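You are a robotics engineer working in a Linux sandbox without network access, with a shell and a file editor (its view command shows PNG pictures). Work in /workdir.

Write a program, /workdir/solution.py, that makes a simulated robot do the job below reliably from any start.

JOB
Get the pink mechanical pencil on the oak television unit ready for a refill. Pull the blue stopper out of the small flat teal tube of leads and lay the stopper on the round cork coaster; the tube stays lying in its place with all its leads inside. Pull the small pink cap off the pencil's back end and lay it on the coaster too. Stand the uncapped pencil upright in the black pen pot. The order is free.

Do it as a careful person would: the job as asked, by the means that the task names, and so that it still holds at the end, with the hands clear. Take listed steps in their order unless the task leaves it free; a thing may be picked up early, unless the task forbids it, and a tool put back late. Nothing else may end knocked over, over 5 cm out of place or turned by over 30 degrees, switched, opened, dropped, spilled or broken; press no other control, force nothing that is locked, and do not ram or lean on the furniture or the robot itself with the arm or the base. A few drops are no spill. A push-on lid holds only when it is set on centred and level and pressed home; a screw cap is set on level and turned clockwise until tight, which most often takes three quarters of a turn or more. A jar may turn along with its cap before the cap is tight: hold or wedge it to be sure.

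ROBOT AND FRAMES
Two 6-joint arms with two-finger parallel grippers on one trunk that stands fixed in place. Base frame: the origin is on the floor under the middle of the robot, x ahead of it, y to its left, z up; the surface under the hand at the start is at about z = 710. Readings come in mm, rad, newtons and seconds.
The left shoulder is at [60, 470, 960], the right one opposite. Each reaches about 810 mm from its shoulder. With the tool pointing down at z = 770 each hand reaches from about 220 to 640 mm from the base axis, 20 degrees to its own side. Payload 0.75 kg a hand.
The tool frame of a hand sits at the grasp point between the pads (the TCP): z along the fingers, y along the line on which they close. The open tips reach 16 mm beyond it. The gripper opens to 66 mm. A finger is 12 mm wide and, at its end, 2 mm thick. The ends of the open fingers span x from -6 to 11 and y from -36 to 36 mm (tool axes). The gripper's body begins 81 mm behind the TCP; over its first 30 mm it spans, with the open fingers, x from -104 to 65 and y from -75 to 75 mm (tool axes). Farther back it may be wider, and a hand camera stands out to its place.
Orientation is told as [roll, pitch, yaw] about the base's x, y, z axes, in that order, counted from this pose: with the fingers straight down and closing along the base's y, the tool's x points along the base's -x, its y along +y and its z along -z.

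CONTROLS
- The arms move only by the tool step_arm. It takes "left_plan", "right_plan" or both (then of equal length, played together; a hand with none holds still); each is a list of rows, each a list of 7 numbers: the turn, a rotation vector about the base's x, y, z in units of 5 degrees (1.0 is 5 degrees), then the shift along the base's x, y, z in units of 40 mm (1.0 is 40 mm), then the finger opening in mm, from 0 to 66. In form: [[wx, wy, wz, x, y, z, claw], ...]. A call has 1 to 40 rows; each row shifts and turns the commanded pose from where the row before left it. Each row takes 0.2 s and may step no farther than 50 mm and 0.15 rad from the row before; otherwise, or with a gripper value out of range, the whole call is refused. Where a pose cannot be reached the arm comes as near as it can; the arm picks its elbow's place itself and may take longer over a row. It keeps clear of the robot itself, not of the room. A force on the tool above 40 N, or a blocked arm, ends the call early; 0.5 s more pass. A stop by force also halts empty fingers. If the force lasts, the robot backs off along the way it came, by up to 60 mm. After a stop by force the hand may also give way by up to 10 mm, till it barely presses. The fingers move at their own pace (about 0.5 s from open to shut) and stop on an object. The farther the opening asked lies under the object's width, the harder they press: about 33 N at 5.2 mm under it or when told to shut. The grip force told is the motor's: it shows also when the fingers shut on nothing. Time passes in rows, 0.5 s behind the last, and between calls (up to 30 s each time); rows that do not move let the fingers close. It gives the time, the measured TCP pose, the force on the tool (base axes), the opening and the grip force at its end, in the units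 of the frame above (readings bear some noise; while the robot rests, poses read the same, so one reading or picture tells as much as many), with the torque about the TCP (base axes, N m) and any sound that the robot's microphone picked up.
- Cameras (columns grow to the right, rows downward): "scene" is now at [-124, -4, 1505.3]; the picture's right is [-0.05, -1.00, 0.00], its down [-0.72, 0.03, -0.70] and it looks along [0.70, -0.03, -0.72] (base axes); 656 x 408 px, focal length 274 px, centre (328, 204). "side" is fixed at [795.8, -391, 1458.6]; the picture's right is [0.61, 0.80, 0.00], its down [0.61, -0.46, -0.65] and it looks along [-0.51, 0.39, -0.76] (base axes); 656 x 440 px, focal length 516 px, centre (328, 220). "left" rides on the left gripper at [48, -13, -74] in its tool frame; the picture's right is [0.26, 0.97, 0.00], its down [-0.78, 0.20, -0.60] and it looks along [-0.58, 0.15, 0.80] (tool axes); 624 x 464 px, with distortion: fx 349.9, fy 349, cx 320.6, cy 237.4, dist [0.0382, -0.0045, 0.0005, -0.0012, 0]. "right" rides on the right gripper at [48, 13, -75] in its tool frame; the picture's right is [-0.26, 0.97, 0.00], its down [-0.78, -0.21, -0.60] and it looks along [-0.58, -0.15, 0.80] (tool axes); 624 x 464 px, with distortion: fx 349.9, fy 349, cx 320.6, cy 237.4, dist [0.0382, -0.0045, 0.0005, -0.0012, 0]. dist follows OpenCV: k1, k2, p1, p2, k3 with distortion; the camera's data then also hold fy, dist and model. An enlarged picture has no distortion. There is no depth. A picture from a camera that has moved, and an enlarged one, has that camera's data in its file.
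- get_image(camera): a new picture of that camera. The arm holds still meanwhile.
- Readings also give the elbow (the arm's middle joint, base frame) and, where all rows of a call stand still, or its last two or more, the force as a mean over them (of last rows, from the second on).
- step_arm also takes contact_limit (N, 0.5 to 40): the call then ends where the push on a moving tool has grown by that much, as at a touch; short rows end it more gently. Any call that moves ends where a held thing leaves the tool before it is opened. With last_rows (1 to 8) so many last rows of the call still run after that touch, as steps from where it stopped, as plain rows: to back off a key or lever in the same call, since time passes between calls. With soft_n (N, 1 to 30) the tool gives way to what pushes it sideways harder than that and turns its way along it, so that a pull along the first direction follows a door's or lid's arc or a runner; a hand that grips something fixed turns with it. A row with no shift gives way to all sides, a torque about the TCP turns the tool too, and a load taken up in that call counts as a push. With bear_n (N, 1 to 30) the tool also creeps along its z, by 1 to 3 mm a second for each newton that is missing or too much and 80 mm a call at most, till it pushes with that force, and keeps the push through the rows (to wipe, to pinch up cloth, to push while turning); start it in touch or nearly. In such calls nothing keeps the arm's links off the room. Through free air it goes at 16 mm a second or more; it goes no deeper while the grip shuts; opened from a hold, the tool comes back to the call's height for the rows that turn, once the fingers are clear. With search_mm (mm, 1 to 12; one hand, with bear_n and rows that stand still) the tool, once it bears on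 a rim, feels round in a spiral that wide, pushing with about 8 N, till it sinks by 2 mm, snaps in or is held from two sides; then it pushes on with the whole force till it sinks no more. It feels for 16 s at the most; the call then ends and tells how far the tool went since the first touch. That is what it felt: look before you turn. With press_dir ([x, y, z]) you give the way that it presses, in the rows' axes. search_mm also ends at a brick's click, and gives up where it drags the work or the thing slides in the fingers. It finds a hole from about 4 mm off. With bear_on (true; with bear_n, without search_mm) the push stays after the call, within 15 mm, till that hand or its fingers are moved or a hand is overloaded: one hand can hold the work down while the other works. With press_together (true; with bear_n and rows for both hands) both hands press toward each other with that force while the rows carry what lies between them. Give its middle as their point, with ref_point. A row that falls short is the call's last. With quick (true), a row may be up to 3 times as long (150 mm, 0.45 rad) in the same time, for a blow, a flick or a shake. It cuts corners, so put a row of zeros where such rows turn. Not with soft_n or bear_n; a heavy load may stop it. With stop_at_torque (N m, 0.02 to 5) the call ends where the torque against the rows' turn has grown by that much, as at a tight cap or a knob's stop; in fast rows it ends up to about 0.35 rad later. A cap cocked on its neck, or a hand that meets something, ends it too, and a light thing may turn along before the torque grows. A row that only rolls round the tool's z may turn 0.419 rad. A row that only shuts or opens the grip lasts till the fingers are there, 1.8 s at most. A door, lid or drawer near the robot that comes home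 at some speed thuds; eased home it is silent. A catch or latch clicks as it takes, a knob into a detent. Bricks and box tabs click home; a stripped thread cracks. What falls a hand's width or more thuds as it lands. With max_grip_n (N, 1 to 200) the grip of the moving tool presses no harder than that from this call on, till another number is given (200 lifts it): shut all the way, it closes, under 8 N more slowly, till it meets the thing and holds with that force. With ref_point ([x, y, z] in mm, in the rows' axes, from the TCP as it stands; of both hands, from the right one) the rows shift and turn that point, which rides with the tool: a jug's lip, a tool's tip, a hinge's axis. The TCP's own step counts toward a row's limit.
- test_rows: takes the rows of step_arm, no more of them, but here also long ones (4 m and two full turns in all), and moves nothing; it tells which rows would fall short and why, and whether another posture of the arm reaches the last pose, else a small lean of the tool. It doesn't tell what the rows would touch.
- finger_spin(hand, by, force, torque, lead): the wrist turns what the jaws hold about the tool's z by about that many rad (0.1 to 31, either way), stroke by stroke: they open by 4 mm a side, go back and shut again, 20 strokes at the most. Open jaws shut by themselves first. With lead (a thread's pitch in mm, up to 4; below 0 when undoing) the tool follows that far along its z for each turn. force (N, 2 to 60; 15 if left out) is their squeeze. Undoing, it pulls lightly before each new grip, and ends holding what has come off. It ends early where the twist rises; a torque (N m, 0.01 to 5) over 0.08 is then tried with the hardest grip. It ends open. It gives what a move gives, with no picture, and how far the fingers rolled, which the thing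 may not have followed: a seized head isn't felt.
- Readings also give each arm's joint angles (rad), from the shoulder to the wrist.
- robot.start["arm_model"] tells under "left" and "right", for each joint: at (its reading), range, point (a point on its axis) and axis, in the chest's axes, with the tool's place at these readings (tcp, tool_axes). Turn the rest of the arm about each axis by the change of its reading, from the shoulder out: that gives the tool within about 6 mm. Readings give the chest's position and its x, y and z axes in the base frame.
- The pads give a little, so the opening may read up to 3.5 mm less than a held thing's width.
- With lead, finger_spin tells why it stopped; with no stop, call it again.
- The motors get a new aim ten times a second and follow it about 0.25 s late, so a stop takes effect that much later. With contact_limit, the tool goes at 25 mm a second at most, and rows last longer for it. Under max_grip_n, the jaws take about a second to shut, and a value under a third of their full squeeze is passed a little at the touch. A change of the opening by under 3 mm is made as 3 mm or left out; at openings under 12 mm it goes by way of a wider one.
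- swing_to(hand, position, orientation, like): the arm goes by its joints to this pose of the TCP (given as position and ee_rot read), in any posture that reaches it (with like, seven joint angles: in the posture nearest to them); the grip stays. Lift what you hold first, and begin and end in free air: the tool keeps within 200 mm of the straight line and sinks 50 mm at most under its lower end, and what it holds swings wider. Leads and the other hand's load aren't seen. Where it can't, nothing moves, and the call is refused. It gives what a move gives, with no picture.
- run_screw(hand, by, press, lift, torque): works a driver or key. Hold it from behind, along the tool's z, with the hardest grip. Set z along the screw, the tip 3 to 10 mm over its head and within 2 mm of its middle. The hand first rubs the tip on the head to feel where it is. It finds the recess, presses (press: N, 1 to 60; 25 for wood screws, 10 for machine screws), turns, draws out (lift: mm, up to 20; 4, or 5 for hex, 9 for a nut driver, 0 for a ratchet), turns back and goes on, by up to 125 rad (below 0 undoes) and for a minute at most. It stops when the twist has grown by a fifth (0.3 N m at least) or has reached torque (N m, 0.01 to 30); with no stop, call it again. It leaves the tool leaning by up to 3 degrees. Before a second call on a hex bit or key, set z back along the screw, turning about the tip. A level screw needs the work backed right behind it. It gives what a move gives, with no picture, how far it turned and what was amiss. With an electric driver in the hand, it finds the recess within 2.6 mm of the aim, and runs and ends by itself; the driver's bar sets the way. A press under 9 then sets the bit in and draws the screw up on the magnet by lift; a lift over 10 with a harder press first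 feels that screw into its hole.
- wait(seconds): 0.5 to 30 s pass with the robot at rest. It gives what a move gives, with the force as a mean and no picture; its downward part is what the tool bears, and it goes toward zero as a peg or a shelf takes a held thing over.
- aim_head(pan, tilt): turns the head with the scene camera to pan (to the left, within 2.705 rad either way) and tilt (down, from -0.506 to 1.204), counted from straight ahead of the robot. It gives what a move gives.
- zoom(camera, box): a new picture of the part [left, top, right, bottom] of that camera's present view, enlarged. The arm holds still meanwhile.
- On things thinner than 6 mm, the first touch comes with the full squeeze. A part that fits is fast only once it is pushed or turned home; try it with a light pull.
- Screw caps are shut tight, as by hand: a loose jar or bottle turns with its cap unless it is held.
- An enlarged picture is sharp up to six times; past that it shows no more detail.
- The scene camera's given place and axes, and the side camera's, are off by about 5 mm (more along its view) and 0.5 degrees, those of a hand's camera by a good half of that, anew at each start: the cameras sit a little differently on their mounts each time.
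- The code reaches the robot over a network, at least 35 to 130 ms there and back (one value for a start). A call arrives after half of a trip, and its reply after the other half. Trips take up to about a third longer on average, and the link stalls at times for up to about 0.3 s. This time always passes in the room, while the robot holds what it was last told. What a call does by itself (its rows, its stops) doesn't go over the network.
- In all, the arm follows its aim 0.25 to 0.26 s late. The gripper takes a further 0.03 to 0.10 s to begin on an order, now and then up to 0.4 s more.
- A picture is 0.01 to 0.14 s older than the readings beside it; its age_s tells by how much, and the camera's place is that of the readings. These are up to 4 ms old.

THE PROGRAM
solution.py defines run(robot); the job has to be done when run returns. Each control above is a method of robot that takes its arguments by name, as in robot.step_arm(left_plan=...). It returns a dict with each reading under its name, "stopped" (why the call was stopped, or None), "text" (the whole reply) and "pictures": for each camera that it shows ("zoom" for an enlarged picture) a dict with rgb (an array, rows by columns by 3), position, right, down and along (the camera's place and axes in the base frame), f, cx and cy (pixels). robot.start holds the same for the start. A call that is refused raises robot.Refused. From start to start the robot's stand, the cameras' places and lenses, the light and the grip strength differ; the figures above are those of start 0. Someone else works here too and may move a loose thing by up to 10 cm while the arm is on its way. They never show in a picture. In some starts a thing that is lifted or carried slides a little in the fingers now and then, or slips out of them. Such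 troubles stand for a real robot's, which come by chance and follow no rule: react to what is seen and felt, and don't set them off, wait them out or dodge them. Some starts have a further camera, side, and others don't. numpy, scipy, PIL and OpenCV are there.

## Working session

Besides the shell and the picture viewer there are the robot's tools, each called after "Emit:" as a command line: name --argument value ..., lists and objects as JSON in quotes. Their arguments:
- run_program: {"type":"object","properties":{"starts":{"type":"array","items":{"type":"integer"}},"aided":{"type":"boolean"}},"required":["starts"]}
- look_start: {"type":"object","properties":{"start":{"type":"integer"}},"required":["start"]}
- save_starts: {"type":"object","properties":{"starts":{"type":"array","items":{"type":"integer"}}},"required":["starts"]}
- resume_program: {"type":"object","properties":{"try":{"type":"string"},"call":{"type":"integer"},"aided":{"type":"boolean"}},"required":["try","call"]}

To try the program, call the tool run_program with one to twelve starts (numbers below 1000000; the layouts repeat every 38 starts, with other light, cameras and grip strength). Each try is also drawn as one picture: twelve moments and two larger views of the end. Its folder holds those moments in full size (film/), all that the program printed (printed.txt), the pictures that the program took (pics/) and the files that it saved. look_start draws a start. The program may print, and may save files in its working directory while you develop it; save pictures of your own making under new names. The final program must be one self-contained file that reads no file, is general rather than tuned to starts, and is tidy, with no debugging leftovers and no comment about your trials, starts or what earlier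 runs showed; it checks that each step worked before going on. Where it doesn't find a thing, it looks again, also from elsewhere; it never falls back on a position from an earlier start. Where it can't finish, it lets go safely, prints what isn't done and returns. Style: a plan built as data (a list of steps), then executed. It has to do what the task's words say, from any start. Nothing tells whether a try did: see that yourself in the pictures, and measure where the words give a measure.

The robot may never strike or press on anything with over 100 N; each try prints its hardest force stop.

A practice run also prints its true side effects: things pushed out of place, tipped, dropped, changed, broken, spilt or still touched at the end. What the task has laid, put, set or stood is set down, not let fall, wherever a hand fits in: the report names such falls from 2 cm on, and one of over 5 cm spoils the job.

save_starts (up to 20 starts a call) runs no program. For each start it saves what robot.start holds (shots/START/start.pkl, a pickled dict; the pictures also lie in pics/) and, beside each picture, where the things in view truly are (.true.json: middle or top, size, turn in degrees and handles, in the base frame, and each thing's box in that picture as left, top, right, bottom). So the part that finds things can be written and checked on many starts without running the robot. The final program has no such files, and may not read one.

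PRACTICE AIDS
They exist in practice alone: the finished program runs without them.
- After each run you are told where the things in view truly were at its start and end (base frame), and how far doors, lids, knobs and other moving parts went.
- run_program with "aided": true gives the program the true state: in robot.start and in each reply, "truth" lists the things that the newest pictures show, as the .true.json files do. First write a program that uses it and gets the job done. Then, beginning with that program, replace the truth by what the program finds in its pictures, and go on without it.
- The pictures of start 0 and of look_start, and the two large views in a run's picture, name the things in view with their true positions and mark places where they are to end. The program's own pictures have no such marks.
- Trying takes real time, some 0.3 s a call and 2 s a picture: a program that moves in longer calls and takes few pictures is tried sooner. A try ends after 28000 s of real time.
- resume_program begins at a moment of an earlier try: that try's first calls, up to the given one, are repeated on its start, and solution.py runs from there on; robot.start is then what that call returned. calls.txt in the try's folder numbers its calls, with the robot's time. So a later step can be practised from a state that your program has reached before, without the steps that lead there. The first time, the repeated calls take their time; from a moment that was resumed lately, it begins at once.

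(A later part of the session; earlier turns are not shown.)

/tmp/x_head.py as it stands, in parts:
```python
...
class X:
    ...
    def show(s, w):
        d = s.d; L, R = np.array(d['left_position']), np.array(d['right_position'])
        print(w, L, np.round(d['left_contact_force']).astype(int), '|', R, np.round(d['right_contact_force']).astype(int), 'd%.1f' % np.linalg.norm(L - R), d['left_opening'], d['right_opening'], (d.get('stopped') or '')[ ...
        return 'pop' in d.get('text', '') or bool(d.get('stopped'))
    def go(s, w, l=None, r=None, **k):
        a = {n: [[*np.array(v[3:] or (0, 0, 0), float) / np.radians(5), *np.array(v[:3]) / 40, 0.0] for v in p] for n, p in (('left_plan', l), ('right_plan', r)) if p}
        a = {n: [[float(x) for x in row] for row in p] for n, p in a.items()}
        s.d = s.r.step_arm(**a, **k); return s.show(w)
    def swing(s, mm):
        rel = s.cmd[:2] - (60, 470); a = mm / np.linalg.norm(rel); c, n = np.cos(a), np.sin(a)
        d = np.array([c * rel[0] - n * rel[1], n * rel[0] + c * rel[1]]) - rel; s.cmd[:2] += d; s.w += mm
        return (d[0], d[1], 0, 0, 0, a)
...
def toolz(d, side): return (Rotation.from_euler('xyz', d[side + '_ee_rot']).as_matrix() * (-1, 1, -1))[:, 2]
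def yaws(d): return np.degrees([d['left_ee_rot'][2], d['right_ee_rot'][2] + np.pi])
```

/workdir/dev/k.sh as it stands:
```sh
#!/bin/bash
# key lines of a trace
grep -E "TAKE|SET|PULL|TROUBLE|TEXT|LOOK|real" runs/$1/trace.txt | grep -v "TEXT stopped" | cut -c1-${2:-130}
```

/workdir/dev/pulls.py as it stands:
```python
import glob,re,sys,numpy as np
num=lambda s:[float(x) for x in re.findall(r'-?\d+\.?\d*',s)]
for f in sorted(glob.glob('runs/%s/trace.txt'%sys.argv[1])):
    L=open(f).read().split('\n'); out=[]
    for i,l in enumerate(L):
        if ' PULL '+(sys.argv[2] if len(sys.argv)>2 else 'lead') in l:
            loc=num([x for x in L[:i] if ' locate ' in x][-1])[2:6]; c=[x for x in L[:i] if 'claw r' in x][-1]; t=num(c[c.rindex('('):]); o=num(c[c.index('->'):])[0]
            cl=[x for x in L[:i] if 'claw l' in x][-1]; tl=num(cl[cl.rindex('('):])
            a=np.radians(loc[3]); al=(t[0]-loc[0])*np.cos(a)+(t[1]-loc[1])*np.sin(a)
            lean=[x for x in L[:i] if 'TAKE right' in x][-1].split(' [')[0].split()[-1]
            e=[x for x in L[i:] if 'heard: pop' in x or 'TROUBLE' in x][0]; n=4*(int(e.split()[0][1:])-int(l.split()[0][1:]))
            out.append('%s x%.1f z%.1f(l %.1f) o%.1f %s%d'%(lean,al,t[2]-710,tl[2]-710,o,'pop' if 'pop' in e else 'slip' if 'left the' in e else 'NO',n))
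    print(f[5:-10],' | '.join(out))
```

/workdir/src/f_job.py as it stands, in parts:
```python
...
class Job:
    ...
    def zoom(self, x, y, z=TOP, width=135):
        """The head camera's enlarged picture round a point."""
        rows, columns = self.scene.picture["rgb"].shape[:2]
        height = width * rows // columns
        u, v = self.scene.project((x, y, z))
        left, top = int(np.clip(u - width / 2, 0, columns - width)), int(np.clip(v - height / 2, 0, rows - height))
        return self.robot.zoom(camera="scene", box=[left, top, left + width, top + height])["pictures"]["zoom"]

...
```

```bash
cd /workdir; python3 dev/pulls.py '029_*'; python3 dev/pulls.py '029_*' pencil; python3 dev/pulls3.py '029*' | cut -c1-150; for s in 42 60; do dev/k.sh 029_start$s 150 | head -24; done; ls runs | grep 029
```

```text
029_start42 l34 x37.5 z6.1(l 5.9) o10.9 NO60 | l34 x38.3 z6.1(l 5.6) o10.9 NO60 | l34 x38.5 z5.8(l 5.4) o10.9 NO100
029_start50 l34 x38.2 z5.4(l 3.9) o10.9 pop48
029_start51 l34 x39.2 z3.1(l 1.7) o11.2 pop36
029_start52 l34 x40.3 z3.1(l 3.4) o11.1 slip56 | l34 x40.7 z3.0(l 2.0) o11.1 slip52 | l34 x38.9 z2.8(l 1.7) o11.1 slip52
029_start53 l34 x38.7 z5.5(l 2.5) o10.9 pop40
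029_start54 l34 x38.3 z3.6(l 3.5) o10.8 pop40
029_start55 l34 x39.5 z3.4(l 2.3) o10.9 NO60 | l34 x40.9 z3.3(l 3.3) o10.9 NO60 | l34 x39.1 z3.2(l 1.9) o10.9 NO60
029_start56 l34 x40.6 z3.0(l 2.4) o10.8 pop40
029_start57 l34 x39.9 z2.9(l 3.7) o10.8 NO60 | l34 x38.8 z4.1(l 2.3) o10.8 NO60
029_start58 l34 x39.9 z3.8(l 3.4) o10.8 NO60 | l34 x38.9 z4.0(l 3.4) o10.8 NO60 | l34 x39.7 z3.8(l 3.2) o10.8 NO60
029_start59 l34 x40.4 z2.4(l 2.8) o11.1 pop32
029_start60 l34 x38.2 z5.1(l 4.4) o10.8 NO60 | l34 x37.9 z5.2(l 4.5) o10.8 slip96 | l34 x38.3 z5.6(l 4.2) o10.8 slip64
029_start42 l21 x70.0 z4.9(l 5.9) o6.5 pop20
029_start50 l21 x70.6 z3.5(l 4.8) o6.5 pop16
029_start51 l34 x71.1 z2.9(l 4.0) o6.7 pop24
029_start52 
029_start53 l21 x71.2 z2.5(l 3.9) o6.5 pop24
029_start54 l21 x70.9 z2.4(l 3.9) o6.4 pop20
029_start55 
029_start56 l21 x71.9 z1.7(l 2.3) o6.5 pop32
029_start57 l21 x72.0 z1.8(l 4.5) o6.4 pop28
029_start58 
029_start59 l21 x70.0 z1.2(l 4.4) o6.6 pop24
029_start60 l21 x69.9 z3.9(l 5.7) o6.6 pop36
029_42 NO60 tube-L 0.8 R-tube -0.4  | al61.7 lat-0.2 dz0.4 dyaw0.4 lineL-0.2 | al61.8 lat-0.5 dz0.7 dyaw-0.7 lineL-0.5 ['o11.1', 'o10.9'] l28 l34
029_42 NO60 tube-L -0.2 R-tube -0.2  | al60.8 lat-1.4 dz0.5 dyaw-0.4 lineL-1.3 | al61.2 lat-1.2 dz1.0 dyaw-1.5 lineL-1.2 ['o11.1', 'o10.9'] l28 l34
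029_42 NO100 tube-L 0.5 R-tube -0.3  | al61.5 lat-0.4 dz0.5 dyaw0.2 lineL-0.4 | al61.8 lat-0.0 dz1.3 dyaw-1.1 lineL-0.0 ['o11.1', 'o10.9'] l28 l34
029_50 pop48 tube-L -0.1 R-tube -0.2  | al61.4 lat-0.4 dz1.4 dyaw-0.3 lineL-0.4 | al62.3 lat0.0 dz2.6 dyaw-1.7 lineL0.0 ['o11.1', 'o10.9'] l28 l34
029_51 pop36 tube-L -0.3 R-tube -0.2  | al62.4 lat-0.1 dz0.6 dyaw-0.5 lineL-0.1 | al62.2 lat-0.4 dz1.9 dyaw-1.7 lineL-0.4 ['o11.2', 'o11.2'] l21 l34
029_52 slip56 tube-L -0.4 R-tube -0.2  | al63.3 lat-0.6 dz-0.1 dyaw-0.6 lineL-0.5 | al63.6 lat0.1 dz1.1 dyaw-1.6 lineL0.1 ['o11.1', 'o11.1'] l21 l34
029_52 slip52 tube-L 0.3 R-tube -0.5  | al63.9 lat0.9 dz-0.6 dyaw-0.2 lineL0.8 | al64.0 lat0.7 dz-1.0 dyaw-1.0 lineL0.7 ['o11.1', 'o11.1'] l21 l34
029_52 slip52 tube-L 0.0 R-tube 0.2  | al61.8 lat0.0 dz0.5 dyaw0.2 lineL0.0 | al62.1 lat0.1 dz0.6 dyaw-0.8 lineL0.1 ['o11.1', 'o11.1'] l21 l34
029_53 pop40 tube-L 0.9 R-tube -0.2  | al62.5 lat0.0 dz3.1 dyaw0.7 lineL0.0 | al61.9 lat-0.3 dz3.6 dyaw-0.2 lineL-0.3 ['o10.9', 'o10.9'] l21 l34
029_54 pop40 tube-L 0.3 R-tube 0.0  | al61.5 lat-0.3 dz0.1 dyaw0.3 lineL-0.3 | al61.6 lat-0.9 dz0.3 dyaw-1.0 lineL-0.8 ['o11.0', 'o10.8'] l28 l34
029_55 NO60 tube-L 0.4 R-tube -0.3  | al62.4 lat1.1 dz0.9 dyaw0.1 lineL1.0 | al62.8 lat0.9 dz2.0 dyaw-1.1 lineL0.8 ['o11.2', 'o10.9'] l28 l34
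029_55 NO60 tube-L 0.4 R-tube 0.1  | al64.0 lat1.0 dz-0.8 dyaw0.5 lineL0.9 | al64.0 lat0.3 dz-0.2 dyaw-0.8 lineL0.3 ['o11.2', 'o10.9'] l28 l34
029_55 NO60 tube-L 0.1 R-tube -0.2  | al61.6 lat0.2 dz-0.6 dyaw-0.1 lineL0.2 | al61.8 lat0.1 dz-1.7 dyaw-0.8 lineL0.1 ['o11.2', 'o10.9'] l21 l34
029_56 pop40 tube-L 0.7 R-tube 0.2  | al64.0 lat0.5 dz0.3 dyaw0.9 lineL0.5 | al63.8 lat-0.0 dz1.7 dyaw-0.9 lineL-0.0 ['o10.8', 'o10.8'] l28 l34
029_57 NO60 tube-L 0.4 R-tube 0.1  | al63.4 lat0.7 dz-1.0 dyaw0.5 lineL0.7 | al63.3 lat0.4 dz0.8 dyaw-1.1 lineL0.4 ['o10.8', 'o10.8'] l21 l34
029_57 NO60 tube-L 0.3 R-tube 0.2  | al61.2 lat0.5 dz1.8 dyaw0.5 lineL0.5 | al61.2 lat-0.1 dz3.0 dyaw-0.6 lineL-0.1 ['o11.0', 'o10.8'] l21 l34
029_58 NO60 tube-L -0.3 R-tube -0.3  | al63.4 lat-0.1 dz0.8 dyaw-0.6 lineL-0.1 | al63.6 lat-0.3 dz0.9 dyaw-1.8 lineL-0.3 ['o11.1', 'o10.8'] l28 l34
029_58 NO60 tube-L -0.3 R-tube 0.1  | al62.3 lat0.1 dz0.4 dyaw-0.2 lineL0.1 | al62.5 lat0.4 dz-0.1 dyaw-1.2 lineL0.4 ['o11.1', 'o10.8'] l28 l34
029_58 NO60 tube-L 0.0 R-tube 0.2  | al62.7 lat0.2 dz0.6 dyaw0.2 lineL0.2 | al62.9 lat0.5 dz0.0 dyaw-1.0 lineL0.5 ['o11.1', 'o10.8'] l28 l34
029_59 pop32 tube-L -0.5 R-tube -0.1  | al63.8 lat-0.8 dz-0.7 dyaw-0.6 lineL-0.7 | al63.7 lat-1.3 dz0.0 dyaw-1.8 lineL-1.2 ['o11.1', 'o11.1'] l28 l34
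029_60 NO60 tube-L -0.1 R-tube -0.2  | al61.7 lat0.3 dz0.6 dyaw-0.3 lineL0.3 | al62.2 lat-0.3 dz1.4 dyaw-1.1 lineL-0.3 ['o11.2', 'o10.8'] l21 l34
029_60 slip96 tube-L 0.7 R-tube -0.2  | al61.3 lat-0.7 dz0.7 dyaw0.5 lineL-0.6 | al61.7 lat-0.5 dz1.7 dyaw-0.3 lineL-0.5 ['o11.2', 'o10.8'] l21 l34
029_60 slip64 tube-L 0.0 R-tube -0.1  | al61.6 lat-0.4 dz1.3 dyaw-0.1 lineL-0.4 | al61.7 lat-0.4 dz1.7 dyaw-1.0 lineL-0.4 ['o11.2', 'o10.8'] l21 l34
#7 LOOK left (380, 110, 0)
#13 LOOK right (380, 110, 0)
#23 TAKE left lead tube (436.2,124.6,710.0,-179.7°) x-12 f180 l21 [-86.  97. 144.  49.  54. 192.]
#52 SET left lead tube (436.2,124.6,710.0,-139.7°) [-90. 107. 120.  43.  93. 132.]
#65 TAKE left lead tube (438.8,123.4,710.0,-140.1°) x-24 f0 l28 [-52. 121.  95. -52. 120. -91.]
#82 TAKE right lead tube (438.2,122.7,710.0,-139.7°) x40 f180 l34 [ 110.  126.   89.  -47.   50. -236.]
#100 PULL lead tube 0.12 0.96
#115 TROUBLE stopped in row 2 (right hand): the force on the tool passed its limit at 40 N (the readings are from after the stop); the commanded pose 
#130 TAKE left lead tube (448.2,127.4,710.0,-135.2°) x-24 f0 l28 [-50. 118. 103. -55. 112. -94.]
#147 TAKE right lead tube (447.4,126.6,710.0,-135.1°) x40 f180 l34 [ 108.  126.   89.  -39.   45. -251.]
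#165 PULL lead tube 0.06 0.98
#180 TROUBLE stopped in row 2 (right hand): the force on the tool passed its limit at 40 N (the readings are from after the stop); the commanded pose 
#195 TAKE left lead tube (456.2,129.7,710.0,-131.6°) x12 f0 l21 [ -59.  111.  112.  -47.   98. -111.]
#218 SET left lead tube (436.2,119.7,710.0,-141.6°) [ -63.  111.  111.  -44.  104. -100.]
#230 TAKE left lead tube (436.2,120.5,710.0,-142.4°) x-24 f0 l28 [-53. 120.  97. -52. 119. -88.]
#247 TAKE right lead tube (435.4,120.0,710.0,-142.1°) x40 f180 l34 [ 113.  125.   92.  -57.   50. -220.]
#265 PULL lead tube 0.16 0.94
#290 TROUBLE the stopper won't come off
#306 TAKE left lead tube (409.9,86.9,710.0,-145.9°) x0 f0 l28 [-65. 119. 100. -54. 115. -92.]
#329 SET left lead tube (429.9,116.9,710.0,-145.9°) [-58. 118. 101. -52. 118. -87.]
#340 TAKE left lead tube (431.1,117.4,710.0,-146.1°) x-12 f180 l21 [-92. 106. 123.  45.  88. 140.]
#367 SET left lead tube (435.3,124.6,710.0,179.8°) [-87.  95. 146.  51.  54. 190.]
#381 TAKE right pencil (487.1,-62.0,710.0,-89.7°) x-25 f180 l21 [ 70. 121.  92.  39.  82. 206.]
#405 SET right pencil (457.1,-52.0,710.0,-89.7°) [ 76. 115. 104.  39.  75. 209.]
#7 LOOK left (380, 110, 0)
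#13 LOOK right (380, 110, 0)
#23 TAKE left lead tube (538.7,128.5,710.0,-179.6°) x-12 f180 l28 [-75. 113. 112.  57.  58. 191.]
#53 SET left lead tube (464.0,128.0,710.0,-135.0°) [-92. 116. 106.  55. 104. 110.]
#66 TAKE left lead tube (463.6,127.9,710.0,-135.5°) x-24 f0 l21 [ -53.  120.   94.  -41.  111. -114.]
#83 TAKE right lead tube (463.3,127.7,710.0,-135.1°) x40 f180 l34 [ 106.  129.   83.  -35.   44. -254.]
#101 PULL lead tube 0.08 0.98
#116 TROUBLE stopped in row 2 (right hand): the force on the tool passed its limit at 40 N (the readings are from after the stop); the commanded pose 
#131 TAKE left lead tube (470.9,132.7,710.0,-132.1°) x-24 f0 l21 [ -52.  118.   99.  -43.  108. -117.]
#148 TAKE right lead tube (470.5,131.8,710.0,-131.6°) x40 f180 l34 [ 104.  128.   85.  -26.   39. -268.]
#166 PULL lead tube 0.03 0.99
#190 TROUBLE stopped in row 2 (right hand): the held thing left the tool; the commanded pose is now the measured one
#205 TAKE left lead tube (508.2,178.3,710.0,-124.7°) x12 f0 l21 [ -48.  116.  103.  -44.  103. -123.]
#229 SET left lead tube (464.0,128.0,710.0,-135.0°) [ -60.  115.  103.  -44.  105. -119.]
#240 TAKE left lead tube (464.0,128.1,710.0,-134.9°) x-24 f0 l21 [ -54.  118.   98.  -42.  109. -115.]
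#257 TAKE right lead tube (463.3,127.9,710.0,-134.5°) x40 f180 l34 [ 107.  126.   89.  -38.   38. -252.]
#275 PULL lead tube 0.08 0.98
#291 TROUBLE stopped in row 1 (right hand): the held thing left the tool; the commanded pose is now the measured one
#307 TAKE left lead tube (498.4,166.0,710.0,-128.8°) x12 f0 l21 [ -51.  116.  102.  -44.  105. -120.]
#330 SET left lead tube (458.4,126.0,710.0,-138.8°) [ -62.  116.  102.  -43.  107. -114.]
#342 TAKE left lead tube (457.7,126.0,710.0,-139.1°) x-12 f180 l28 [-94. 114. 111.  57. 100. 113.]
#371 SET left lead tube (537.2,128.2,710.0,179.8°) [-77. 110. 118.  61.  55. 187.]
#385 TAKE right pencil (589.3,-57.7,710.0,-89.7°) x12 f156 l34 [ 56. 124.  94.  64.  51. 211.]
#411 SET right pencil (496.0,0.0,710.0,-90.0°) [ 68. 120. 101.  76.  64. 176.]
029_start42
029_start50
029_start51
029_start52
029_start53
029_start54
029_start55
029_start56
029_start57
029_start58
029_start59
029_start60
```

```bash
cd /workdir && for s in 50 51 52 53 54 55 56 57 58 59 60 42; do echo -n "$s: "; grep -m1 "PULL lead" runs/029_start$s/trace.txt | tr '\n' ' '; grep -m2 -E "claw . \[18" runs/029_start$s/trace.txt | sed -E 's/.*-> //' | tr '\n' ' ';  grep -E "claw r \[18" runs/029_start$s/trace.txt | head -1 | sed -E 's/.*-> //' | tr '\n' ' '; tail -1 runs/029_start$s/trace.txt | cut -c1-40; done; ls runs/029_start55; cat runs/029_start55/printed.txt | cut -c1-200
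```

```text
50: #105 PULL lead tube 0.10 0.95 10.9 33.7 (430.7,116.2,713.5,0.0°) 11.1 33.3 (438.1,129.5,713.9,-139.9°) 10.9 33.3 (391.3,89.7,715.4,39.6°) #430 real 5593 s, cpu 414
51: #94 PULL lead tube 0.05 0.97 10.9 21.9 (438.9,167.9,711.5,-179.7°) 11.2 22.5 (448.3,143.3,711.7,-135.2°) 11.2 21.7 (404.4,99.6,713.1,44.5°) #445 real 5614 s, cpu 441
52: #97 PULL lead tube 0.01 0.98 11.1 26.0 (518.3,106.2,712.4,0.2°) 11.1 25.7 (451.6,111.6,713.4,-135.0°) 11.1 26.0 (405.9,66.5,713.1,44.2°) #309    l n5 F (479.1,153.9,736.9,-129.9
53: #104 PULL lead tube 0.09 0.96 10.9 33.2 (476.1,121.4,713.6,0.1°) 10.9 33.2 (452.9,127.8,712.5,-139.6°) 10.9 32.5 (405.4,86.6,715.5,41.2°) #372 TAKE right pencil (434.0,-64.2,710.
54: #98 PULL lead tube 0.10 0.95 10.8 32.8 (431.7,120.3,712.7,0.6°) 11.0 33.6 (439.9,136.9,713.5,-139.7°) 10.8 32.8 (392.5,97.6,713.6,40.6°) #417 real 5451 s, cpu 572
55: #93 PULL lead tube 0.03 0.98 10.9 30.1 (456.9,168.5,711.7,179.8°) 11.2 29.8 (447.2,144.4,712.3,-134.8°) 10.9 29.7 (404.3,99.1,713.4,45.2°) #291 TAKE left lead tube (440.3,112.5,71
56: #100 PULL lead tube 0.01 0.97 10.8 30.3 (516.3,124.2,714.4,-0.0°) 10.8 33.2 (417.3,143.6,712.4,-134.9°) 10.8 33.3 (372.8,97.9,713.0,45.4°) #437 real 5519 s, cpu 430
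57: #96 PULL lead tube 0.11 0.96 10.8 32.9 (478.2,114.0,712.5,-0.7°) 10.8 32.8 (456.0,131.7,713.7,-139.9°) 10.8 33.5 (409.0,89.4,712.9,40.5°) #361 learn r [-1.  -1.5 -0.1] [-0.1  0.2
58: #98 PULL lead tube 0.11 0.94 10.8 33.4 (429.7,124.6,713.2,-0.4°) 11.1 33.5 (435.9,139.0,713.4,-139.8°) 10.8 32.5 (387.5,98.5,713.8,39.6°) #293 TAKE left lead tube (415.9,123.7,71
59: #98 PULL lead tube 0.05 0.97 11.1 25.2 (479.0,166.9,712.3,-0.7°) 11.1 24.7 (449.4,145.2,712.8,-134.4°) 11.1 25.2 (403.9,100.1,712.4,44.6°) #425 real 5608 s, cpu 444
60: #101 PULL lead tube 0.08 0.98 10.8 30.6 (551.5,128.8,715.5,0.5°) 11.2 29.6 (480.9,143.8,714.4,-135.3°) 10.8 29.7 (437.6,99.6,715.1,44.9°) #606 real 6800 s, cpu 421
42: #100 PULL lead tube 0.12 0.96 10.9 33.3 (448.9,123.3,714.6,0.4°) 11.1 33.3 (457.8,137.6,715.9,-139.5°) 10.9 32.9 (410.5,97.8,716.1,40.4°) #590 real 6780 s, cpu 383
pics
printed.txt
solution.py
trace.txt
Trying to pull the stopper out of the tube: stopped in row 2 (right hand): the force on the tool passed its limit at 40 N (the readings are from after the stop); the commanded pose is now the measured
Trying to pull the stopper out of the tube: stopped in row 2 (right hand): the force on the tool passed its limit at 40 N (the readings are from after the stop); the commanded pose is now the measured
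Trying to pull the stopper out of the tube: stopped in row 2 (right hand): the force on the tool passed its limit at 40 N (the readings are from after the stop); the commanded pose is now the measured
```

```bash
cd /workdir && cp /tmp/x_head.py dev/x_head.py && cat > dev/x_exp.py <<'E'
def ramp_up(x, first=16, step=2, last=78, each=None, **k):
    x.go('w%d' % first, l=[x.swing(8) for i in range(first // 8)], **k)
    show, X.show = X.show, lambda s, w: 'pop' in s.d.get('text', '') or bool(s.d.get('stopped'))
    while x.w < last:
        prev = x.d
        if x.go('', l=[x.swing(step)]) or (each and each(x)): break
    X.show = show; now, x.d = x.d, prev; x.show('before'); print(yaws(x.d), x.d['left_grasp_force'], x.d['right_grasp_force']); x.d = now; x.show('w%d' % x.w)
def run(robot):
    x = X(robot); z = toolz(x.d, 'right'); x.show('start'); print(yaws(x.d))
    EXP(x, robot, z)
E
cat > dev/e.sh <<'E'
#!/bin/bash
cd /workdir; cat dev/x_head.py dev/x_exp.py > solution.py; echo "def EXP(x, robot, z):" >> solution.py; sed 's/^/    /' >> solution.py
E
chmod +x dev/e.sh; echo "ramp_up(x)" | dev/e.sh; grep -n "^10[3-6]" runs/029_start50/calls.txt | cut -c1-150
```

```text
103:103 160.9 s step_arm
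104:104 160.9 s get_image
105:105 163.6 s step_arm
106:106 164.4 s step_arm
```

Emit:
resume_program --try "029_start50" --call 105 --aided true

```text
start 50: the program ran to its end; ended at 177 s after 16 calls; force stops 0; side effects: lead tube was pushed out of place; lead tube is still touched; lead tube/cap is still touched; picture: runs/030_start50/film.png
truly, at the start (base frame, mm): lead tube middle [415.0, 120.0, 713.0], turned -90.0 degrees; pink pencil button middle [469.0, -129.0, 715.0], slid to -0.0 (shut 0.0, open 3.0); mechanical pencil middle [470.0, -61.0, 716.0], turned 0.0 degrees; pen pot middle [590.0, -150.0, 759.0], turned -90.0 degrees; lead tube cap middle [380.0, 120.0, 713.0], turned -90.0 degrees; fine pencil lead middle [416.0, 118.0, 712.0], turned -90.0 degrees; coaster middle [560.0, 50.0, 713.0], turned -90.0 degrees; pencil cap middle [469.0, -133.0, 715.0], turned 0.0 degrees
truly, at the end (base frame, mm): lead tube middle [442.0, 139.0, 714.0], turned -45.0 degrees; pink pencil button middle [469.0, -129.0, 715.0], slid to -0.0 (shut 0.0, open 3.0); mechanical pencil middle [470.0, -61.0, 716.0], turned 0.0 degrees; pen pot middle [590.0, -150.0, 759.0], turned -90.0 degrees; lead tube cap middle [393.0, 95.0, 716.0], turned -48.0 degrees; fine pencil lead middle [442.0, 135.0, 713.0], turned -45.0 degrees; fine pencil lead middle [440.0, 137.0, 713.0], turned -45.0 degrees; fine pencil lead middle [440.0, 135.0, 713.0], turned -45.0 degrees; fine pencil lead middle [440.0, 134.0, 713.0], turned -45.0 degrees; fine pencil lead middle [438.0, 134.0, 713.0], turned -45.0 degrees; fine pencil lead middle [438.0, 132.0, 713.0], turned -45.0 degrees; coaster middle [560.0, 50.0, 713.0], turned -90.0 degrees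; pencil cap middle [469.0, -133.0, 715.0], turned 0.0 degrees; paper sheet middle [730.0, -55.0, 710.0], its own corners [[621.0, 91.0, 710.0], [628.0, -206.0, 710.0], [838.0, -200.0, 710.0], [831.0, 97.0, 710.0]], 100% lying open
truly, parts that move: pink pencil button slides from 0 (shut) to 3 (open) mm: -0 at the start, -0 to -0 on the way, -0 at the end
start [449.3 134.1 730.1] [-1  1  6] | [382.4  84.8 726.1] [-3 -5  2] d83.2 11.1 10.9  
[43.4 41.7]
w16 [450.6 134.8 730.1] [ 4 -9  2] | [383.5  84.3 726.3] [-1 -2  2] d84.1 11.1 10.9  
before [454.3 139.8 730.8] [-17 -12   4] | [388.4  86.1 729.6] [ 8  7 -2] d85.0 11.1 10.9  
[46.  41.8] 33.2 33.4
w46 [473.1 162.8 729.8] [ 8 -7  3] | [384.3  87.2 729. ] [ 3  5 -1] d116.6 11.1 10.9  POP
```

```bash
cd /workdir && dev/e.sh <<'E'
x.go('roll', r=[(0, 0, 0, *(z * np.radians(-4)))] * 2)
ramp_up(x)
E
```

```text
(no output)
```

Emit:
resume_program --try "029_start50" --call 105 --aided true

```text
start 50: the program ran to its end; ended at 178 s after 17 calls; force stops 0; side effects: lead tube was pushed out of place; lead tube is still touched; lead tube/cap is still touched; picture: runs/031_start50/film.png
truly, at the start (base frame, mm): lead tube middle [415.0, 120.0, 713.0], turned -90.0 degrees; pink pencil button middle [469.0, -129.0, 715.0], slid to -0.0 (shut 0.0, open 3.0); mechanical pencil middle [470.0, -61.0, 716.0], turned 0.0 degrees; pen pot middle [590.0, -150.0, 759.0], turned -90.0 degrees; lead tube cap middle [380.0, 120.0, 713.0], turned -90.0 degrees; fine pencil lead middle [416.0, 118.0, 712.0], turned -90.0 degrees; coaster middle [560.0, 50.0, 713.0], turned -90.0 degrees; pencil cap middle [469.0, -133.0, 715.0], turned 0.0 degrees
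truly, at the end (base frame, mm): lead tube middle [440.0, 139.0, 714.0], turned -44.0 degrees; pink pencil button middle [469.0, -129.0, 715.0], slid to -0.0 (shut 0.0, open 3.0); mechanical pencil middle [470.0, -61.0, 716.0], turned 0.0 degrees; pen pot middle [590.0, -150.0, 759.0], turned -90.0 degrees; lead tube cap middle [392.0, 95.0, 716.0], turned -45.0 degrees; fine pencil lead middle [441.0, 135.0, 713.0], turned -44.0 degrees; fine pencil lead middle [438.0, 136.0, 713.0], turned -44.0 degrees; fine pencil lead middle [438.0, 135.0, 713.0], turned -44.0 degrees; fine pencil lead middle [438.0, 133.0, 713.0], turned -44.0 degrees; fine pencil lead middle [436.0, 134.0, 713.0], turned -44.0 degrees; fine pencil lead middle [436.0, 132.0, 713.0], turned -44.0 degrees; coaster middle [560.0, 50.0, 713.0], turned -90.0 degrees; paper sheet middle [730.0, -55.0, 710.0], its own corners [[621.0, 91.0, 710.0], [628.0, -206.0, 710.0], [838.0, -200.0, 710.0], [831.0, 97.0, 710.0]], 100% lying open
truly, parts that move: pink pencil button slides from 0 (shut) to 3 (open) mm: -0 at the start, -0 to -0 on the way, -0 at the end
start [449.3 134.1 730.1] [-1  1  6] | [382.4  84.8 726.1] [-3 -5  2] d83.2 11.1 10.9  
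[43.4 41.7]
roll [449.4 134.2 730.1] [-1  2  5] | [382.8  84.3 726. ] [-2 -4  3] d83.3 11.1 11.1  
w16 [450.7 135.4 730.1] [-15  -1   4] | [384.8  83.5 725.9] [ 1 -2  1] d84.0 11.1 11.1  
before [454.3 140.3 730.7] [-10 -14   3] | [389.7  84.9 729.6] [ 9 10 -4] d85.1 11.1 10.9  
[46.2 50.6] 33.1 33.1
w46 [470.7 162.1 729.4] [-3 -2  5] | [384.1  86.6 728.3] [3 5 0] d114.9 11.1 10.9  POP
```

```bash
cd /workdir && dev/e.sh <<'E'
x.go('soft', r=[(0, 0, 0)] * 5, max_grip_n=20)
ramp_up(x)
E
```

```text
(no output)
```

Emit:
resume_program --try "029_start50" --call 105 --aided true

```text
start 50: the program ran to its end; ended at 177 s after 15 calls; force stops 0; side effects: lead tube was pushed out of place; lead tube is still touched; picture: runs/032_start50/film.png
truly, at the start (base frame, mm): lead tube middle [415.0, 120.0, 713.0], turned -90.0 degrees; pink pencil button middle [469.0, -129.0, 715.0], slid to -0.0 (shut 0.0, open 3.0); mechanical pencil middle [470.0, -61.0, 716.0], turned 0.0 degrees; pen pot middle [590.0, -150.0, 759.0], turned -90.0 degrees; lead tube cap middle [380.0, 120.0, 713.0], turned -90.0 degrees; fine pencil lead middle [416.0, 118.0, 712.0], turned -90.0 degrees; coaster middle [560.0, 50.0, 713.0], turned -90.0 degrees; pencil cap middle [469.0, -133.0, 715.0], turned 0.0 degrees
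truly, at the end (base frame, mm): lead tube middle [439.0, 136.0, 714.0], turned -45.0 degrees; pink pencil button middle [469.0, -129.0, 715.0], slid to -0.0 (shut 0.0, open 3.0); mechanical pencil middle [470.0, -61.0, 716.0], turned 0.0 degrees; pen pot middle [590.0, -150.0, 759.0], turned -90.0 degrees; fine pencil lead middle [440.0, 134.0, 713.0], turned -45.0 degrees; fine pencil lead middle [438.0, 135.0, 713.0], turned -45.0 degrees; lead tube cap middle [414.0, 112.0, 715.0], turned -45.0 degrees; fine pencil lead middle [438.0, 134.0, 713.0], turned -45.0 degrees; fine pencil lead middle [438.0, 132.0, 713.0], turned -45.0 degrees; fine pencil lead middle [436.0, 133.0, 713.0], turned -45.0 degrees; fine pencil lead middle [436.0, 131.0, 713.0], turned -45.0 degrees; coaster middle [560.0, 50.0, 713.0], turned -90.0 degrees; paper sheet middle [730.0, -55.0, 710.0], its own corners [[621.0, 91.0, 710.0], [628.0, -206.0, 710.0], [838.0, -200.0, 710.0], [831.0, 97.0, 710.0]], 100% lying open
truly, parts that move: pink pencil button slides from 0 (shut) to 3 (open) mm: -0 at the start, -0 to -0 on the way, -0 at the end
start [449.3 134.1 730.1] [-1  1  6] | [382.4  84.8 726.1] [-3 -5  2] d83.2 11.1 10.9  
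[43.4 41.7]
soft [449.3 134.1 730.1] [0 1 6] | [382.4  84.8 726.1] [-2 -5  2] d83.2 11.1 11.1  
w16 [450.8 135.1 730.2] [-5 -6  3] | [383.9  84.5 726.2] [ 0 -2  2] d84.0 11.1 11.1  
before [454.9 139.9 730.3] [  0 -17   2] | [388.4  85.5 729.5] [ 6  6 -3] d85.9 11.1 11.4  
[46.  41.7] 33.0 21.4
w42 [469.5 159.2 729.8] [-4  2  1] | [383.2  86.  727.7] [ -6 -14   3] d113.2 11.1 0.0 stopped in row 1 (right hand): the held thing left the tool; the comma
```

```bash
cd /workdir && dev/e.sh <<'E'
x.go('w24', l=[x.swing(8) for i in range(3)])
for i in range(20):
    r = x.go('back', r=[(-.75 * 2, -.66 * 2, 0)])
    print('   windup %.1f' % ((x.cmd[:2] - x.d['left_position'][:2]) @ (.66, .75)), end='')
    if r: break
E
```

```text
(no output)
```

Emit:
resume_program --try "029_start50" --call 105 --aided true

```text
start 50: the program ran to its end; ended at 171 s after 9 calls; force stops 0; side effects: lead tube is still touched; lead tube/cap is still touched; picture: runs/033_start50/film.png
truly, at the start (base frame, mm): lead tube middle [415.0, 120.0, 713.0], turned -90.0 degrees; pink pencil button middle [469.0, -129.0, 715.0], slid to -0.0 (shut 0.0, open 3.0); mechanical pencil middle [470.0, -61.0, 716.0], turned 0.0 degrees; pen pot middle [590.0, -150.0, 759.0], turned -90.0 degrees; lead tube cap middle [380.0, 120.0, 713.0], turned -90.0 degrees; fine pencil lead middle [416.0, 118.0, 712.0], turned -90.0 degrees; coaster middle [560.0, 50.0, 713.0], turned -90.0 degrees; pencil cap middle [469.0, -133.0, 715.0], turned 0.0 degrees
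truly, at the end (base frame, mm): lead tube middle [428.0, 125.0, 713.0], turned -47.0 degrees; pink pencil button middle [469.0, -129.0, 715.0], slid to -0.0 (shut 0.0, open 3.0); mechanical pencil middle [470.0, -61.0, 716.0], turned 0.0 degrees; pen pot middle [590.0, -150.0, 759.0], turned -90.0 degrees; lead tube cap middle [382.0, 83.0, 713.0], turned -49.0 degrees; fine pencil lead middle [429.0, 123.0, 712.0], turned -46.0 degrees; fine pencil lead middle [427.0, 125.0, 712.0], turned -46.0 degrees; fine pencil lead middle [427.0, 124.0, 712.0], turned -46.0 degrees; fine pencil lead middle [427.0, 122.0, 712.0], turned -46.0 degrees; fine pencil lead middle [425.0, 123.0, 712.0], turned -46.0 degrees; fine pencil lead middle [425.0, 121.0, 712.0], turned -46.0 degrees; coaster middle [560.0, 50.0, 713.0], turned -90.0 degrees; paper sheet middle [730.0, -55.0, 710.0], its own corners [[621.0, 91.0, 710.0], [628.0, -206.0, 710.0], [838.0, -200.0, 710.0], [831.0, 97.0, 710.0]], 100% lying open
truly, parts that move: pink pencil button slides from 0 (shut) to 3 (open) mm: -0 at the start, -0 to -0 on the way, -0 at the end
start [449.3 134.1 730.1] [-1  1  6] | [382.4  84.8 726.1] [-3 -5  2] d83.2 11.1 10.9  
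[43.4 41.7]
w24 [452.3 136.2 730.8] [-9 -6  3] | [385.5  84.7 727.4] [1 1 0] d84.4 11.1 10.9  
back [452.7 136.6 730.8] [-10  -7   3] | [385.8  84.9 727.5] [12 22  0] d84.6 11.1 10.9  
   windup 19.8back [452.4 136.2 730.9] [-10  -7   3] | [385.7  84.2 727.2] [16 29 -1] d84.7 11.1 10.9  
   windup 20.3back [451.7 135.1 731.2] [-11  -8   3] | [385.3  83.1 727.4] [17 29 -1] d84.4 11.1 10.9  
   windup 21.6back [450.8 133.9 731.1] [-12  -9   3] | [384.6  81.5 727.5] [18 29 -2] d84.5 11.1 10.9  
   windup 23.1back [449.5 132.3 731.4] [-12 -10   3] | [383.2  79.8 727.8] [18 30 -4] d84.6 11.1 10.9  
   windup 25.2back [448.6 131.4 731.4] [-13 -10   4] | [382.3  78.8 728. ] [ 20  30 -10] d84.7 11.1 10.9  
   windup 26.4back [447.5 130.  731.5] [-12 -11   4] | [381.   77.1 728.6] [ 19  31 -10] d85.0 11.1 10.9  
   windup 28.2back [459.7 147.5 729.8] [-6  0  4] | [374.3  74.6 725.9] [ 9 15 -2] d112.4 11.1 10.9  POP
   windup 7.0
```

```bash
cd /workdir && dev/e.sh <<'E'
x.go('soft', l=[(0, 0, 0)] * 5, max_grip_n=12)
for i in range(14):
    r = x.go('w%d' % (x.w + 4), l=[x.swing(4)])
    if r: break
print(x.d['left_grasp_force'])
E
```

```text
(no output)
```

Emit:
resume_program --try "029_start50" --call 105 --aided true

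```text
start 50: the program ran to its end; ended at 176 s after 12 calls; force stops 0; side effects: lead tube/cap is still touched; picture: runs/034_start50/film.png
truly, at the start (base frame, mm): lead tube middle [415.0, 120.0, 713.0], turned -90.0 degrees; pink pencil button middle [469.0, -129.0, 715.0], slid to -0.0 (shut 0.0, open 3.0); mechanical pencil middle [470.0, -61.0, 716.0], turned 0.0 degrees; pen pot middle [590.0, -150.0, 759.0], turned -90.0 degrees; lead tube cap middle [380.0, 120.0, 713.0], turned -90.0 degrees; fine pencil lead middle [416.0, 118.0, 712.0], turned -90.0 degrees; coaster middle [560.0, 50.0, 713.0], turned -90.0 degrees; pencil cap middle [469.0, -133.0, 715.0], turned 0.0 degrees
truly, at the end (base frame, mm): lead tube middle [417.0, 118.0, 715.0], turned -48.0 degrees; pink pencil button middle [469.0, -129.0, 715.0], slid to -0.0 (shut 0.0, open 3.0); mechanical pencil middle [470.0, -61.0, 716.0], turned 0.0 degrees; pen pot middle [590.0, -150.0, 759.0], turned -90.0 degrees; lead tube cap middle [392.0, 96.0, 716.0], turned -48.0 degrees; fine pencil lead middle [416.0, 117.0, 714.0], turned -47.0 degrees; fine pencil lead middle [415.0, 119.0, 714.0], turned -47.0 degrees; fine pencil lead middle [418.0, 118.0, 713.0], turned -47.0 degrees; fine pencil lead middle [417.0, 120.0, 713.0], turned -47.0 degrees; fine pencil lead middle [417.0, 122.0, 713.0], turned -47.0 degrees; fine pencil lead middle [420.0, 119.0, 713.0], turned -47.0 degrees; coaster middle [560.0, 50.0, 713.0], turned -90.0 degrees; paper sheet middle [730.0, -55.0, 710.0], its own corners [[621.0, 91.0, 710.0], [628.0, -206.0, 710.0], [838.0, -200.0, 710.0], [831.0, 97.0, 710.0]], 100% lying open
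truly, parts that move: pink pencil button slides from 0 (shut) to 3 (open) mm: -0 at the start, -0 to -0 on the way, -0 at the end
start [449.3 134.1 730.1] [-1  1  6] | [382.4  84.8 726.1] [-3 -5  2] d83.2 11.1 10.9  
[43.4 41.7]
soft [449.4 134.  730.1] [2 1 5] | [382.4  84.8 726.1] [-2 -4  2] d83.2 11.2 10.9  
w4 [449.4 134.1 730.1] [-4  1  6] | [382.4  84.8 726.1] [-2 -4  2] d83.3 11.2 10.9  
w8 [449.6 134.2 730.1] [ 0 -5  3] | [382.6  84.7 726.2] [-1 -3  1] d83.4 11.2 10.9  
w12 [450.4 134.5 730.2] [-7 -2  3] | [383.5  84.5 726.2] [ 0 -2  1] d83.6 11.2 10.9  
w16 [451.  135.1 730.4] [-4 -8  2] | [384.6  84.3 726.5] [ 2 -2  1] d83.7 11.2 10.9  
w20 [451.2 135.4 730.4] [-12  -4   5] | [384.9  84.5 726.8] [ 1 -1  0] d83.7 11.2 10.9  
w24 [451.6 136.4 729.8] [  6 -14   1] | [385.1  84.6 727.1] [ 2 -1 -1] d84.3 11.2 10.9  
w28 [452.6 137.1 730.1] [-9 -9  3] | [386.2  84.8 727.6] [3 1 0] d84.6 11.2 10.9  
w32 [452.8 137.4 730.1] [ -9 -10   3] | [386.5  84.9 727.9] [ 5  2 -1] d84.6 11.2 10.9  
w36 [453.3 138.1 730.1] [-18  -8   5] | [387.2  85.1 728.3] [ 4  4 -1] d84.7 11.2 10.9  
w40 [453.8 139.  730.4] [-17 -10   3] | [387.7  85.9 729.1] [ 6  4 -2] d84.8 11.2 10.9  
w44 [469.7 160.6 730.2] [-3  1  1] | [383.6  87.3 728.6] [-1 -3  1] d113.1 0.0 10.9 stopped in row 1 (left hand): the held thing left the tool; the comman 
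25.9
```

```bash
cd /workdir && dev/e.sh <<'E'
x.go('soft', l=[(0, 0, 0)] * 5, max_grip_n=12)
print(x.d['left_grasp_force'], x.d['text'][-300:])
x.go('w24', l=[x.swing(8) for i in range(3)]); print(x.d['left_grasp_force'])
for i in range(14):
    r = x.go('w%d' % (x.w + 4), l=[x.swing(4)]); print(x.d['left_grasp_force'], end=' ')
    if r: break
E
```

```text
(no output)
```

Emit:
resume_program --try "029_start50" --call 105 --aided true

```text
start 50: the program ran to its end; ended at 172 s after 7 calls; force stops 0; side effects: lead tube/cap is still touched; picture: runs/035_start50/film.png
truly, at the start (base frame, mm): lead tube middle [415.0, 120.0, 713.0], turned -90.0 degrees; pink pencil button middle [469.0, -129.0, 715.0], slid to -0.0 (shut 0.0, open 3.0); mechanical pencil middle [470.0, -61.0, 716.0], turned 0.0 degrees; pen pot middle [590.0, -150.0, 759.0], turned -90.0 degrees; lead tube cap middle [380.0, 120.0, 713.0], turned -90.0 degrees; fine pencil lead middle [416.0, 118.0, 712.0], turned -90.0 degrees; coaster middle [560.0, 50.0, 713.0], turned -90.0 degrees; pencil cap middle [469.0, -133.0, 715.0], turned 0.0 degrees
truly, at the end (base frame, mm): lead tube middle [417.0, 119.0, 715.0], turned -48.0 degrees; pink pencil button middle [469.0, -129.0, 715.0], slid to -0.0 (shut 0.0, open 3.0); mechanical pencil middle [470.0, -61.0, 716.0], turned 0.0 degrees; pen pot middle [590.0, -150.0, 759.0], turned -90.0 degrees; lead tube cap middle [392.0, 96.0, 716.0], turned -48.0 degrees; fine pencil lead middle [415.0, 117.0, 714.0], turned -47.0 degrees; fine pencil lead middle [415.0, 119.0, 714.0], turned -47.0 degrees; fine pencil lead middle [418.0, 118.0, 714.0], turned -47.0 degrees; fine pencil lead middle [417.0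, 120.0, 714.0], turned -47.0 degrees; fine pencil lead middle [417.0, 122.0, 714.0], turned -47.0 degrees; fine pencil lead middle [420.0, 119.0, 714.0], turned -47.0 degrees; coaster middle [560.0, 50.0, 713.0], turned -90.0 degrees; paper sheet middle [730.0, -55.0, 710.0], its own corners [[621.0, 91.0, 710.0], [628.0, -206.0, 710.0], [838.0, -200.0, 710.0], [831.0, 97.0, 710.0]], 100% lying open
truly, parts that move: pink pencil button slides from 0 (shut) to 3 (open) mm: -0 at the start, -0 to -0 on the way, -0 at the end
start [449.3 134.1 730.1] [-1  1  6] | [382.4  84.8 726.1] [-3 -5  2] d83.2 11.1 10.9  
[43.4 41.7]
soft [449.4 134.  730.1] [2 1 5] | [382.4  84.8 726.1] [-2 -4  2] d83.2 11.2 10.9  
14.4 ngles: [1.115, 1.044, 0.0, 1.122, -0.524, 0.478, -2.342]
right_elbow: [187.0, -209.9, 1059.0]
left joints allow a turn about the tool's z of: [4.014, -1.92]
chest position: [-0.1, 0.1, 960.2]
chest axes: [[1.0, 0.0, 0.0001], [0.0, 1.0, 0.0001], [-0.0001, -0.0001, 1.0]]
head pan, tilt: [-0.36, 1.002]
w24 [452.4 135.9 730.8] [-11  -7   3] | [385.8  84.5 727. ] [ 2 -1  1] d84.2 11.2 10.9  
14.1
w28 [452.7 136.8 731.4] [-20  -2   5] | [386.3  85.1 727.8] [3 1 0] d84.2 11.2 10.9  
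14.0 w32 [453.7 137.  731.4] [  0 -15   3] | [387.1  85.  728.5] [ 3  1 -1] d84.5 11.2 10.9  
14.3 w36 [453.9 138.  731.1] [  0 -17   2] | [387.6  85.3 728.9] [ 4  3 -1] d84.7 11.2 10.9  
14.2 w40 [454.3 139.1 731.4] [-18  -9   4] | [388.1  85.7 729.4] [ 6  5 -2] d85.1 11.2 10.9  
13.9 w44 [471.  162.  729.7] [-4  2  1] | [383.8  87.5 728.9] [-1 -4  0] d114.7 0.0 10.9 stopped in row 1 (left hand): the held thing left the tool; the comman 
0.0
```

```bash
cd /workdir && cat >> dev/x_exp.py <<'E'
import cv2
IMS = []
def pic(robot):
    IMS.append(robot.zoom(camera='right', box=[258, 115, 412, 225])['pictures']['zoom']['rgb'])
    im = np.hstack(IMS); cv2.imwrite('z.png', cv2.resize((255 * (im[..., ::-1] / 255.) ** 0.6).astype(np.uint8), None, fx=.6, fy=.6))
def regrip(x, robot, forward, **k):
    def row(v, c, n=1): x.d = robot.step_arm(right_plan=[[0, 0, 0, *[float(a) / 40 for a in v], c]] * n)
    row((0, 0, 0), 18, 3); p0 = np.array(x.d['right_position']); u = np.array([.77, .64, 0])
    for i in range(10):
        if (np.array(x.d['right_position']) - p0) @ u * np.sign(forward) > abs(forward) - .4: break
        row(u * np.sign(forward) * .6, 18, 2)
    for i in range(3): row((0, 0, -1.5), 18, 2)
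    row((0, 0, 3), 18, 2)
    x.d = robot.step_arm(right_plan=[[0, 0, 0, 0, 0, 0, 0]] * 6, **k)
    print('moved', np.array(x.d['right_position']) - p0, x.d['right_grasp_force']); x.show('shut')
E
dev/e.sh <<'E'
pic(robot)
regrip(x, robot, 2.0)
x.go('soft', r=[(0, 0, 0)] * 5, max_grip_n=12); pic(robot)
ramp_up(x)
E
```

```text
(no output)
```

Emit:
resume_program --try "029_start50" --call 105 --aided true

```text
start 50: the program ran to its end; ended at 188 s after 24 calls; force stops 0; side effects: lead tube was pushed out of place; lead tube is still touched; picture: runs/036_start50/film.png
truly, at the start (base frame, mm): lead tube middle [415.0, 120.0, 713.0], turned -90.0 degrees; pink pencil button middle [469.0, -129.0, 715.0], slid to -0.0 (shut 0.0, open 3.0); mechanical pencil middle [470.0, -61.0, 716.0], turned 0.0 degrees; pen pot middle [590.0, -150.0, 759.0], turned -90.0 degrees; lead tube cap middle [380.0, 120.0, 713.0], turned -90.0 degrees; fine pencil lead middle [416.0, 118.0, 712.0], turned -90.0 degrees; coaster middle [560.0, 50.0, 713.0], turned -90.0 degrees; pencil cap middle [469.0, -133.0, 715.0], turned 0.0 degrees
truly, at the end (base frame, mm): lead tube middle [435.0, 133.0, 714.0], turned -46.0 degrees; pink pencil button middle [469.0, -129.0, 715.0], slid to -0.0 (shut 0.0, open 3.0); mechanical pencil middle [470.0, -61.0, 716.0], turned 0.0 degrees; pen pot middle [590.0, -150.0, 759.0], turned -90.0 degrees; lead tube cap middle [411.0, 109.0, 715.0], turned -46.0 degrees; fine pencil lead middle [437.0, 131.0, 713.0], turned -46.0 degrees; fine pencil lead middle [435.0, 133.0, 713.0], turned -45.0 degrees; fine pencil lead middle [435.0, 131.0, 713.0], turned -45.0 degrees; fine pencil lead middle [435.0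, 130.0, 713.0], turned -45.0 degrees; fine pencil lead middle [433.0, 130.0, 713.0], turned -45.0 degrees; fine pencil lead middle [433.0, 128.0, 713.0], turned -45.0 degrees; coaster middle [560.0, 50.0, 713.0], turned -90.0 degrees; paper sheet middle [730.0, -55.0, 710.0], its own corners [[621.0, 91.0, 710.0], [628.0, -206.0, 710.0], [838.0, -200.0, 710.0], [831.0, 97.0, 710.0]], 100% lying open
truly, parts that move: pink pencil button slides from 0 (shut) to 3 (open) mm: -0 at the start, -0 to -0 on the way, -0 at the end
start [449.3 134.1 730.1] [-1  1  6] | [382.4  84.8 726.1] [-3 -5  2] d83.2 11.1 10.9  
[43.4 41.7]
moved [ 2.2  2.8 -0.9] 33.0
shut [449.3 134.1 730.1] [-1  1  5] | [385.   87.3 725.4] [ -4 -10   2] d79.7 11.1 11.2  
soft [449.3 134.1 730.1] [0 2 6] | [385.   87.3 725.4] [2 5 2] d79.7 11.1 11.4  
w16 [450.9 135.3 730. ] [-15   1   4] | [386.7  87.3 725.9] [1 0 2] d80.3 11.1 11.4  
before [453.4 138.6 730.2] [ -9 -12   3] | [389.9  88.1 727.9] [ 5  3 -1] d81.2 11.1 11.4  
[45.4 41.8] 33.3 14.0
w38 [466.7 155.3 730. ] [-3  1  1] | [385.4  87.2 726. ] [ -7 -12   1] d106.1 11.1 0.0 stopped in row 1 (right hand): the held thing left the tool; the comma
```

View /workdir/runs/036_start50/z.png

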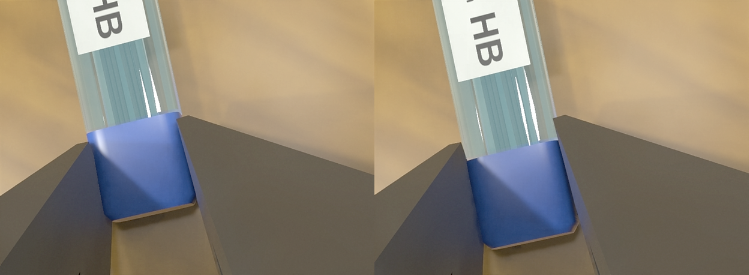

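```bash
cd /workdir && dev/e.sh <<'E'
def row(v, c, n=1): x.d = robot.step_arm(right_plan=[[0, 0, 0, *[float(a) / 40 for a in v], c]] * n)
row((0, 0, 0), 22, 3); row((0, 0, 0), 22, 2)
l0 = np.array(x.d['left_position'])
for i in range(12):
    x.d = robot.step_arm(left_plan=[[0, 0, 0, 0, 0, 2 / 40, 0]] * 2)
    if x.d['left_position'][2] > l0[2] + 7: break
x.show('lifted'); x.cmd[:2] = x.d['left_position'][:2]
x.d = robot.step_arm(right_plan=[[0, 0, 0, 0, 0, 0, 0]] * 6)
x.go('soft', r=[(0, 0, 0)] * 5, max_grip_n=8); pic(robot)
ramp_up(x, first=8)
E
```

```text
(no output)
```

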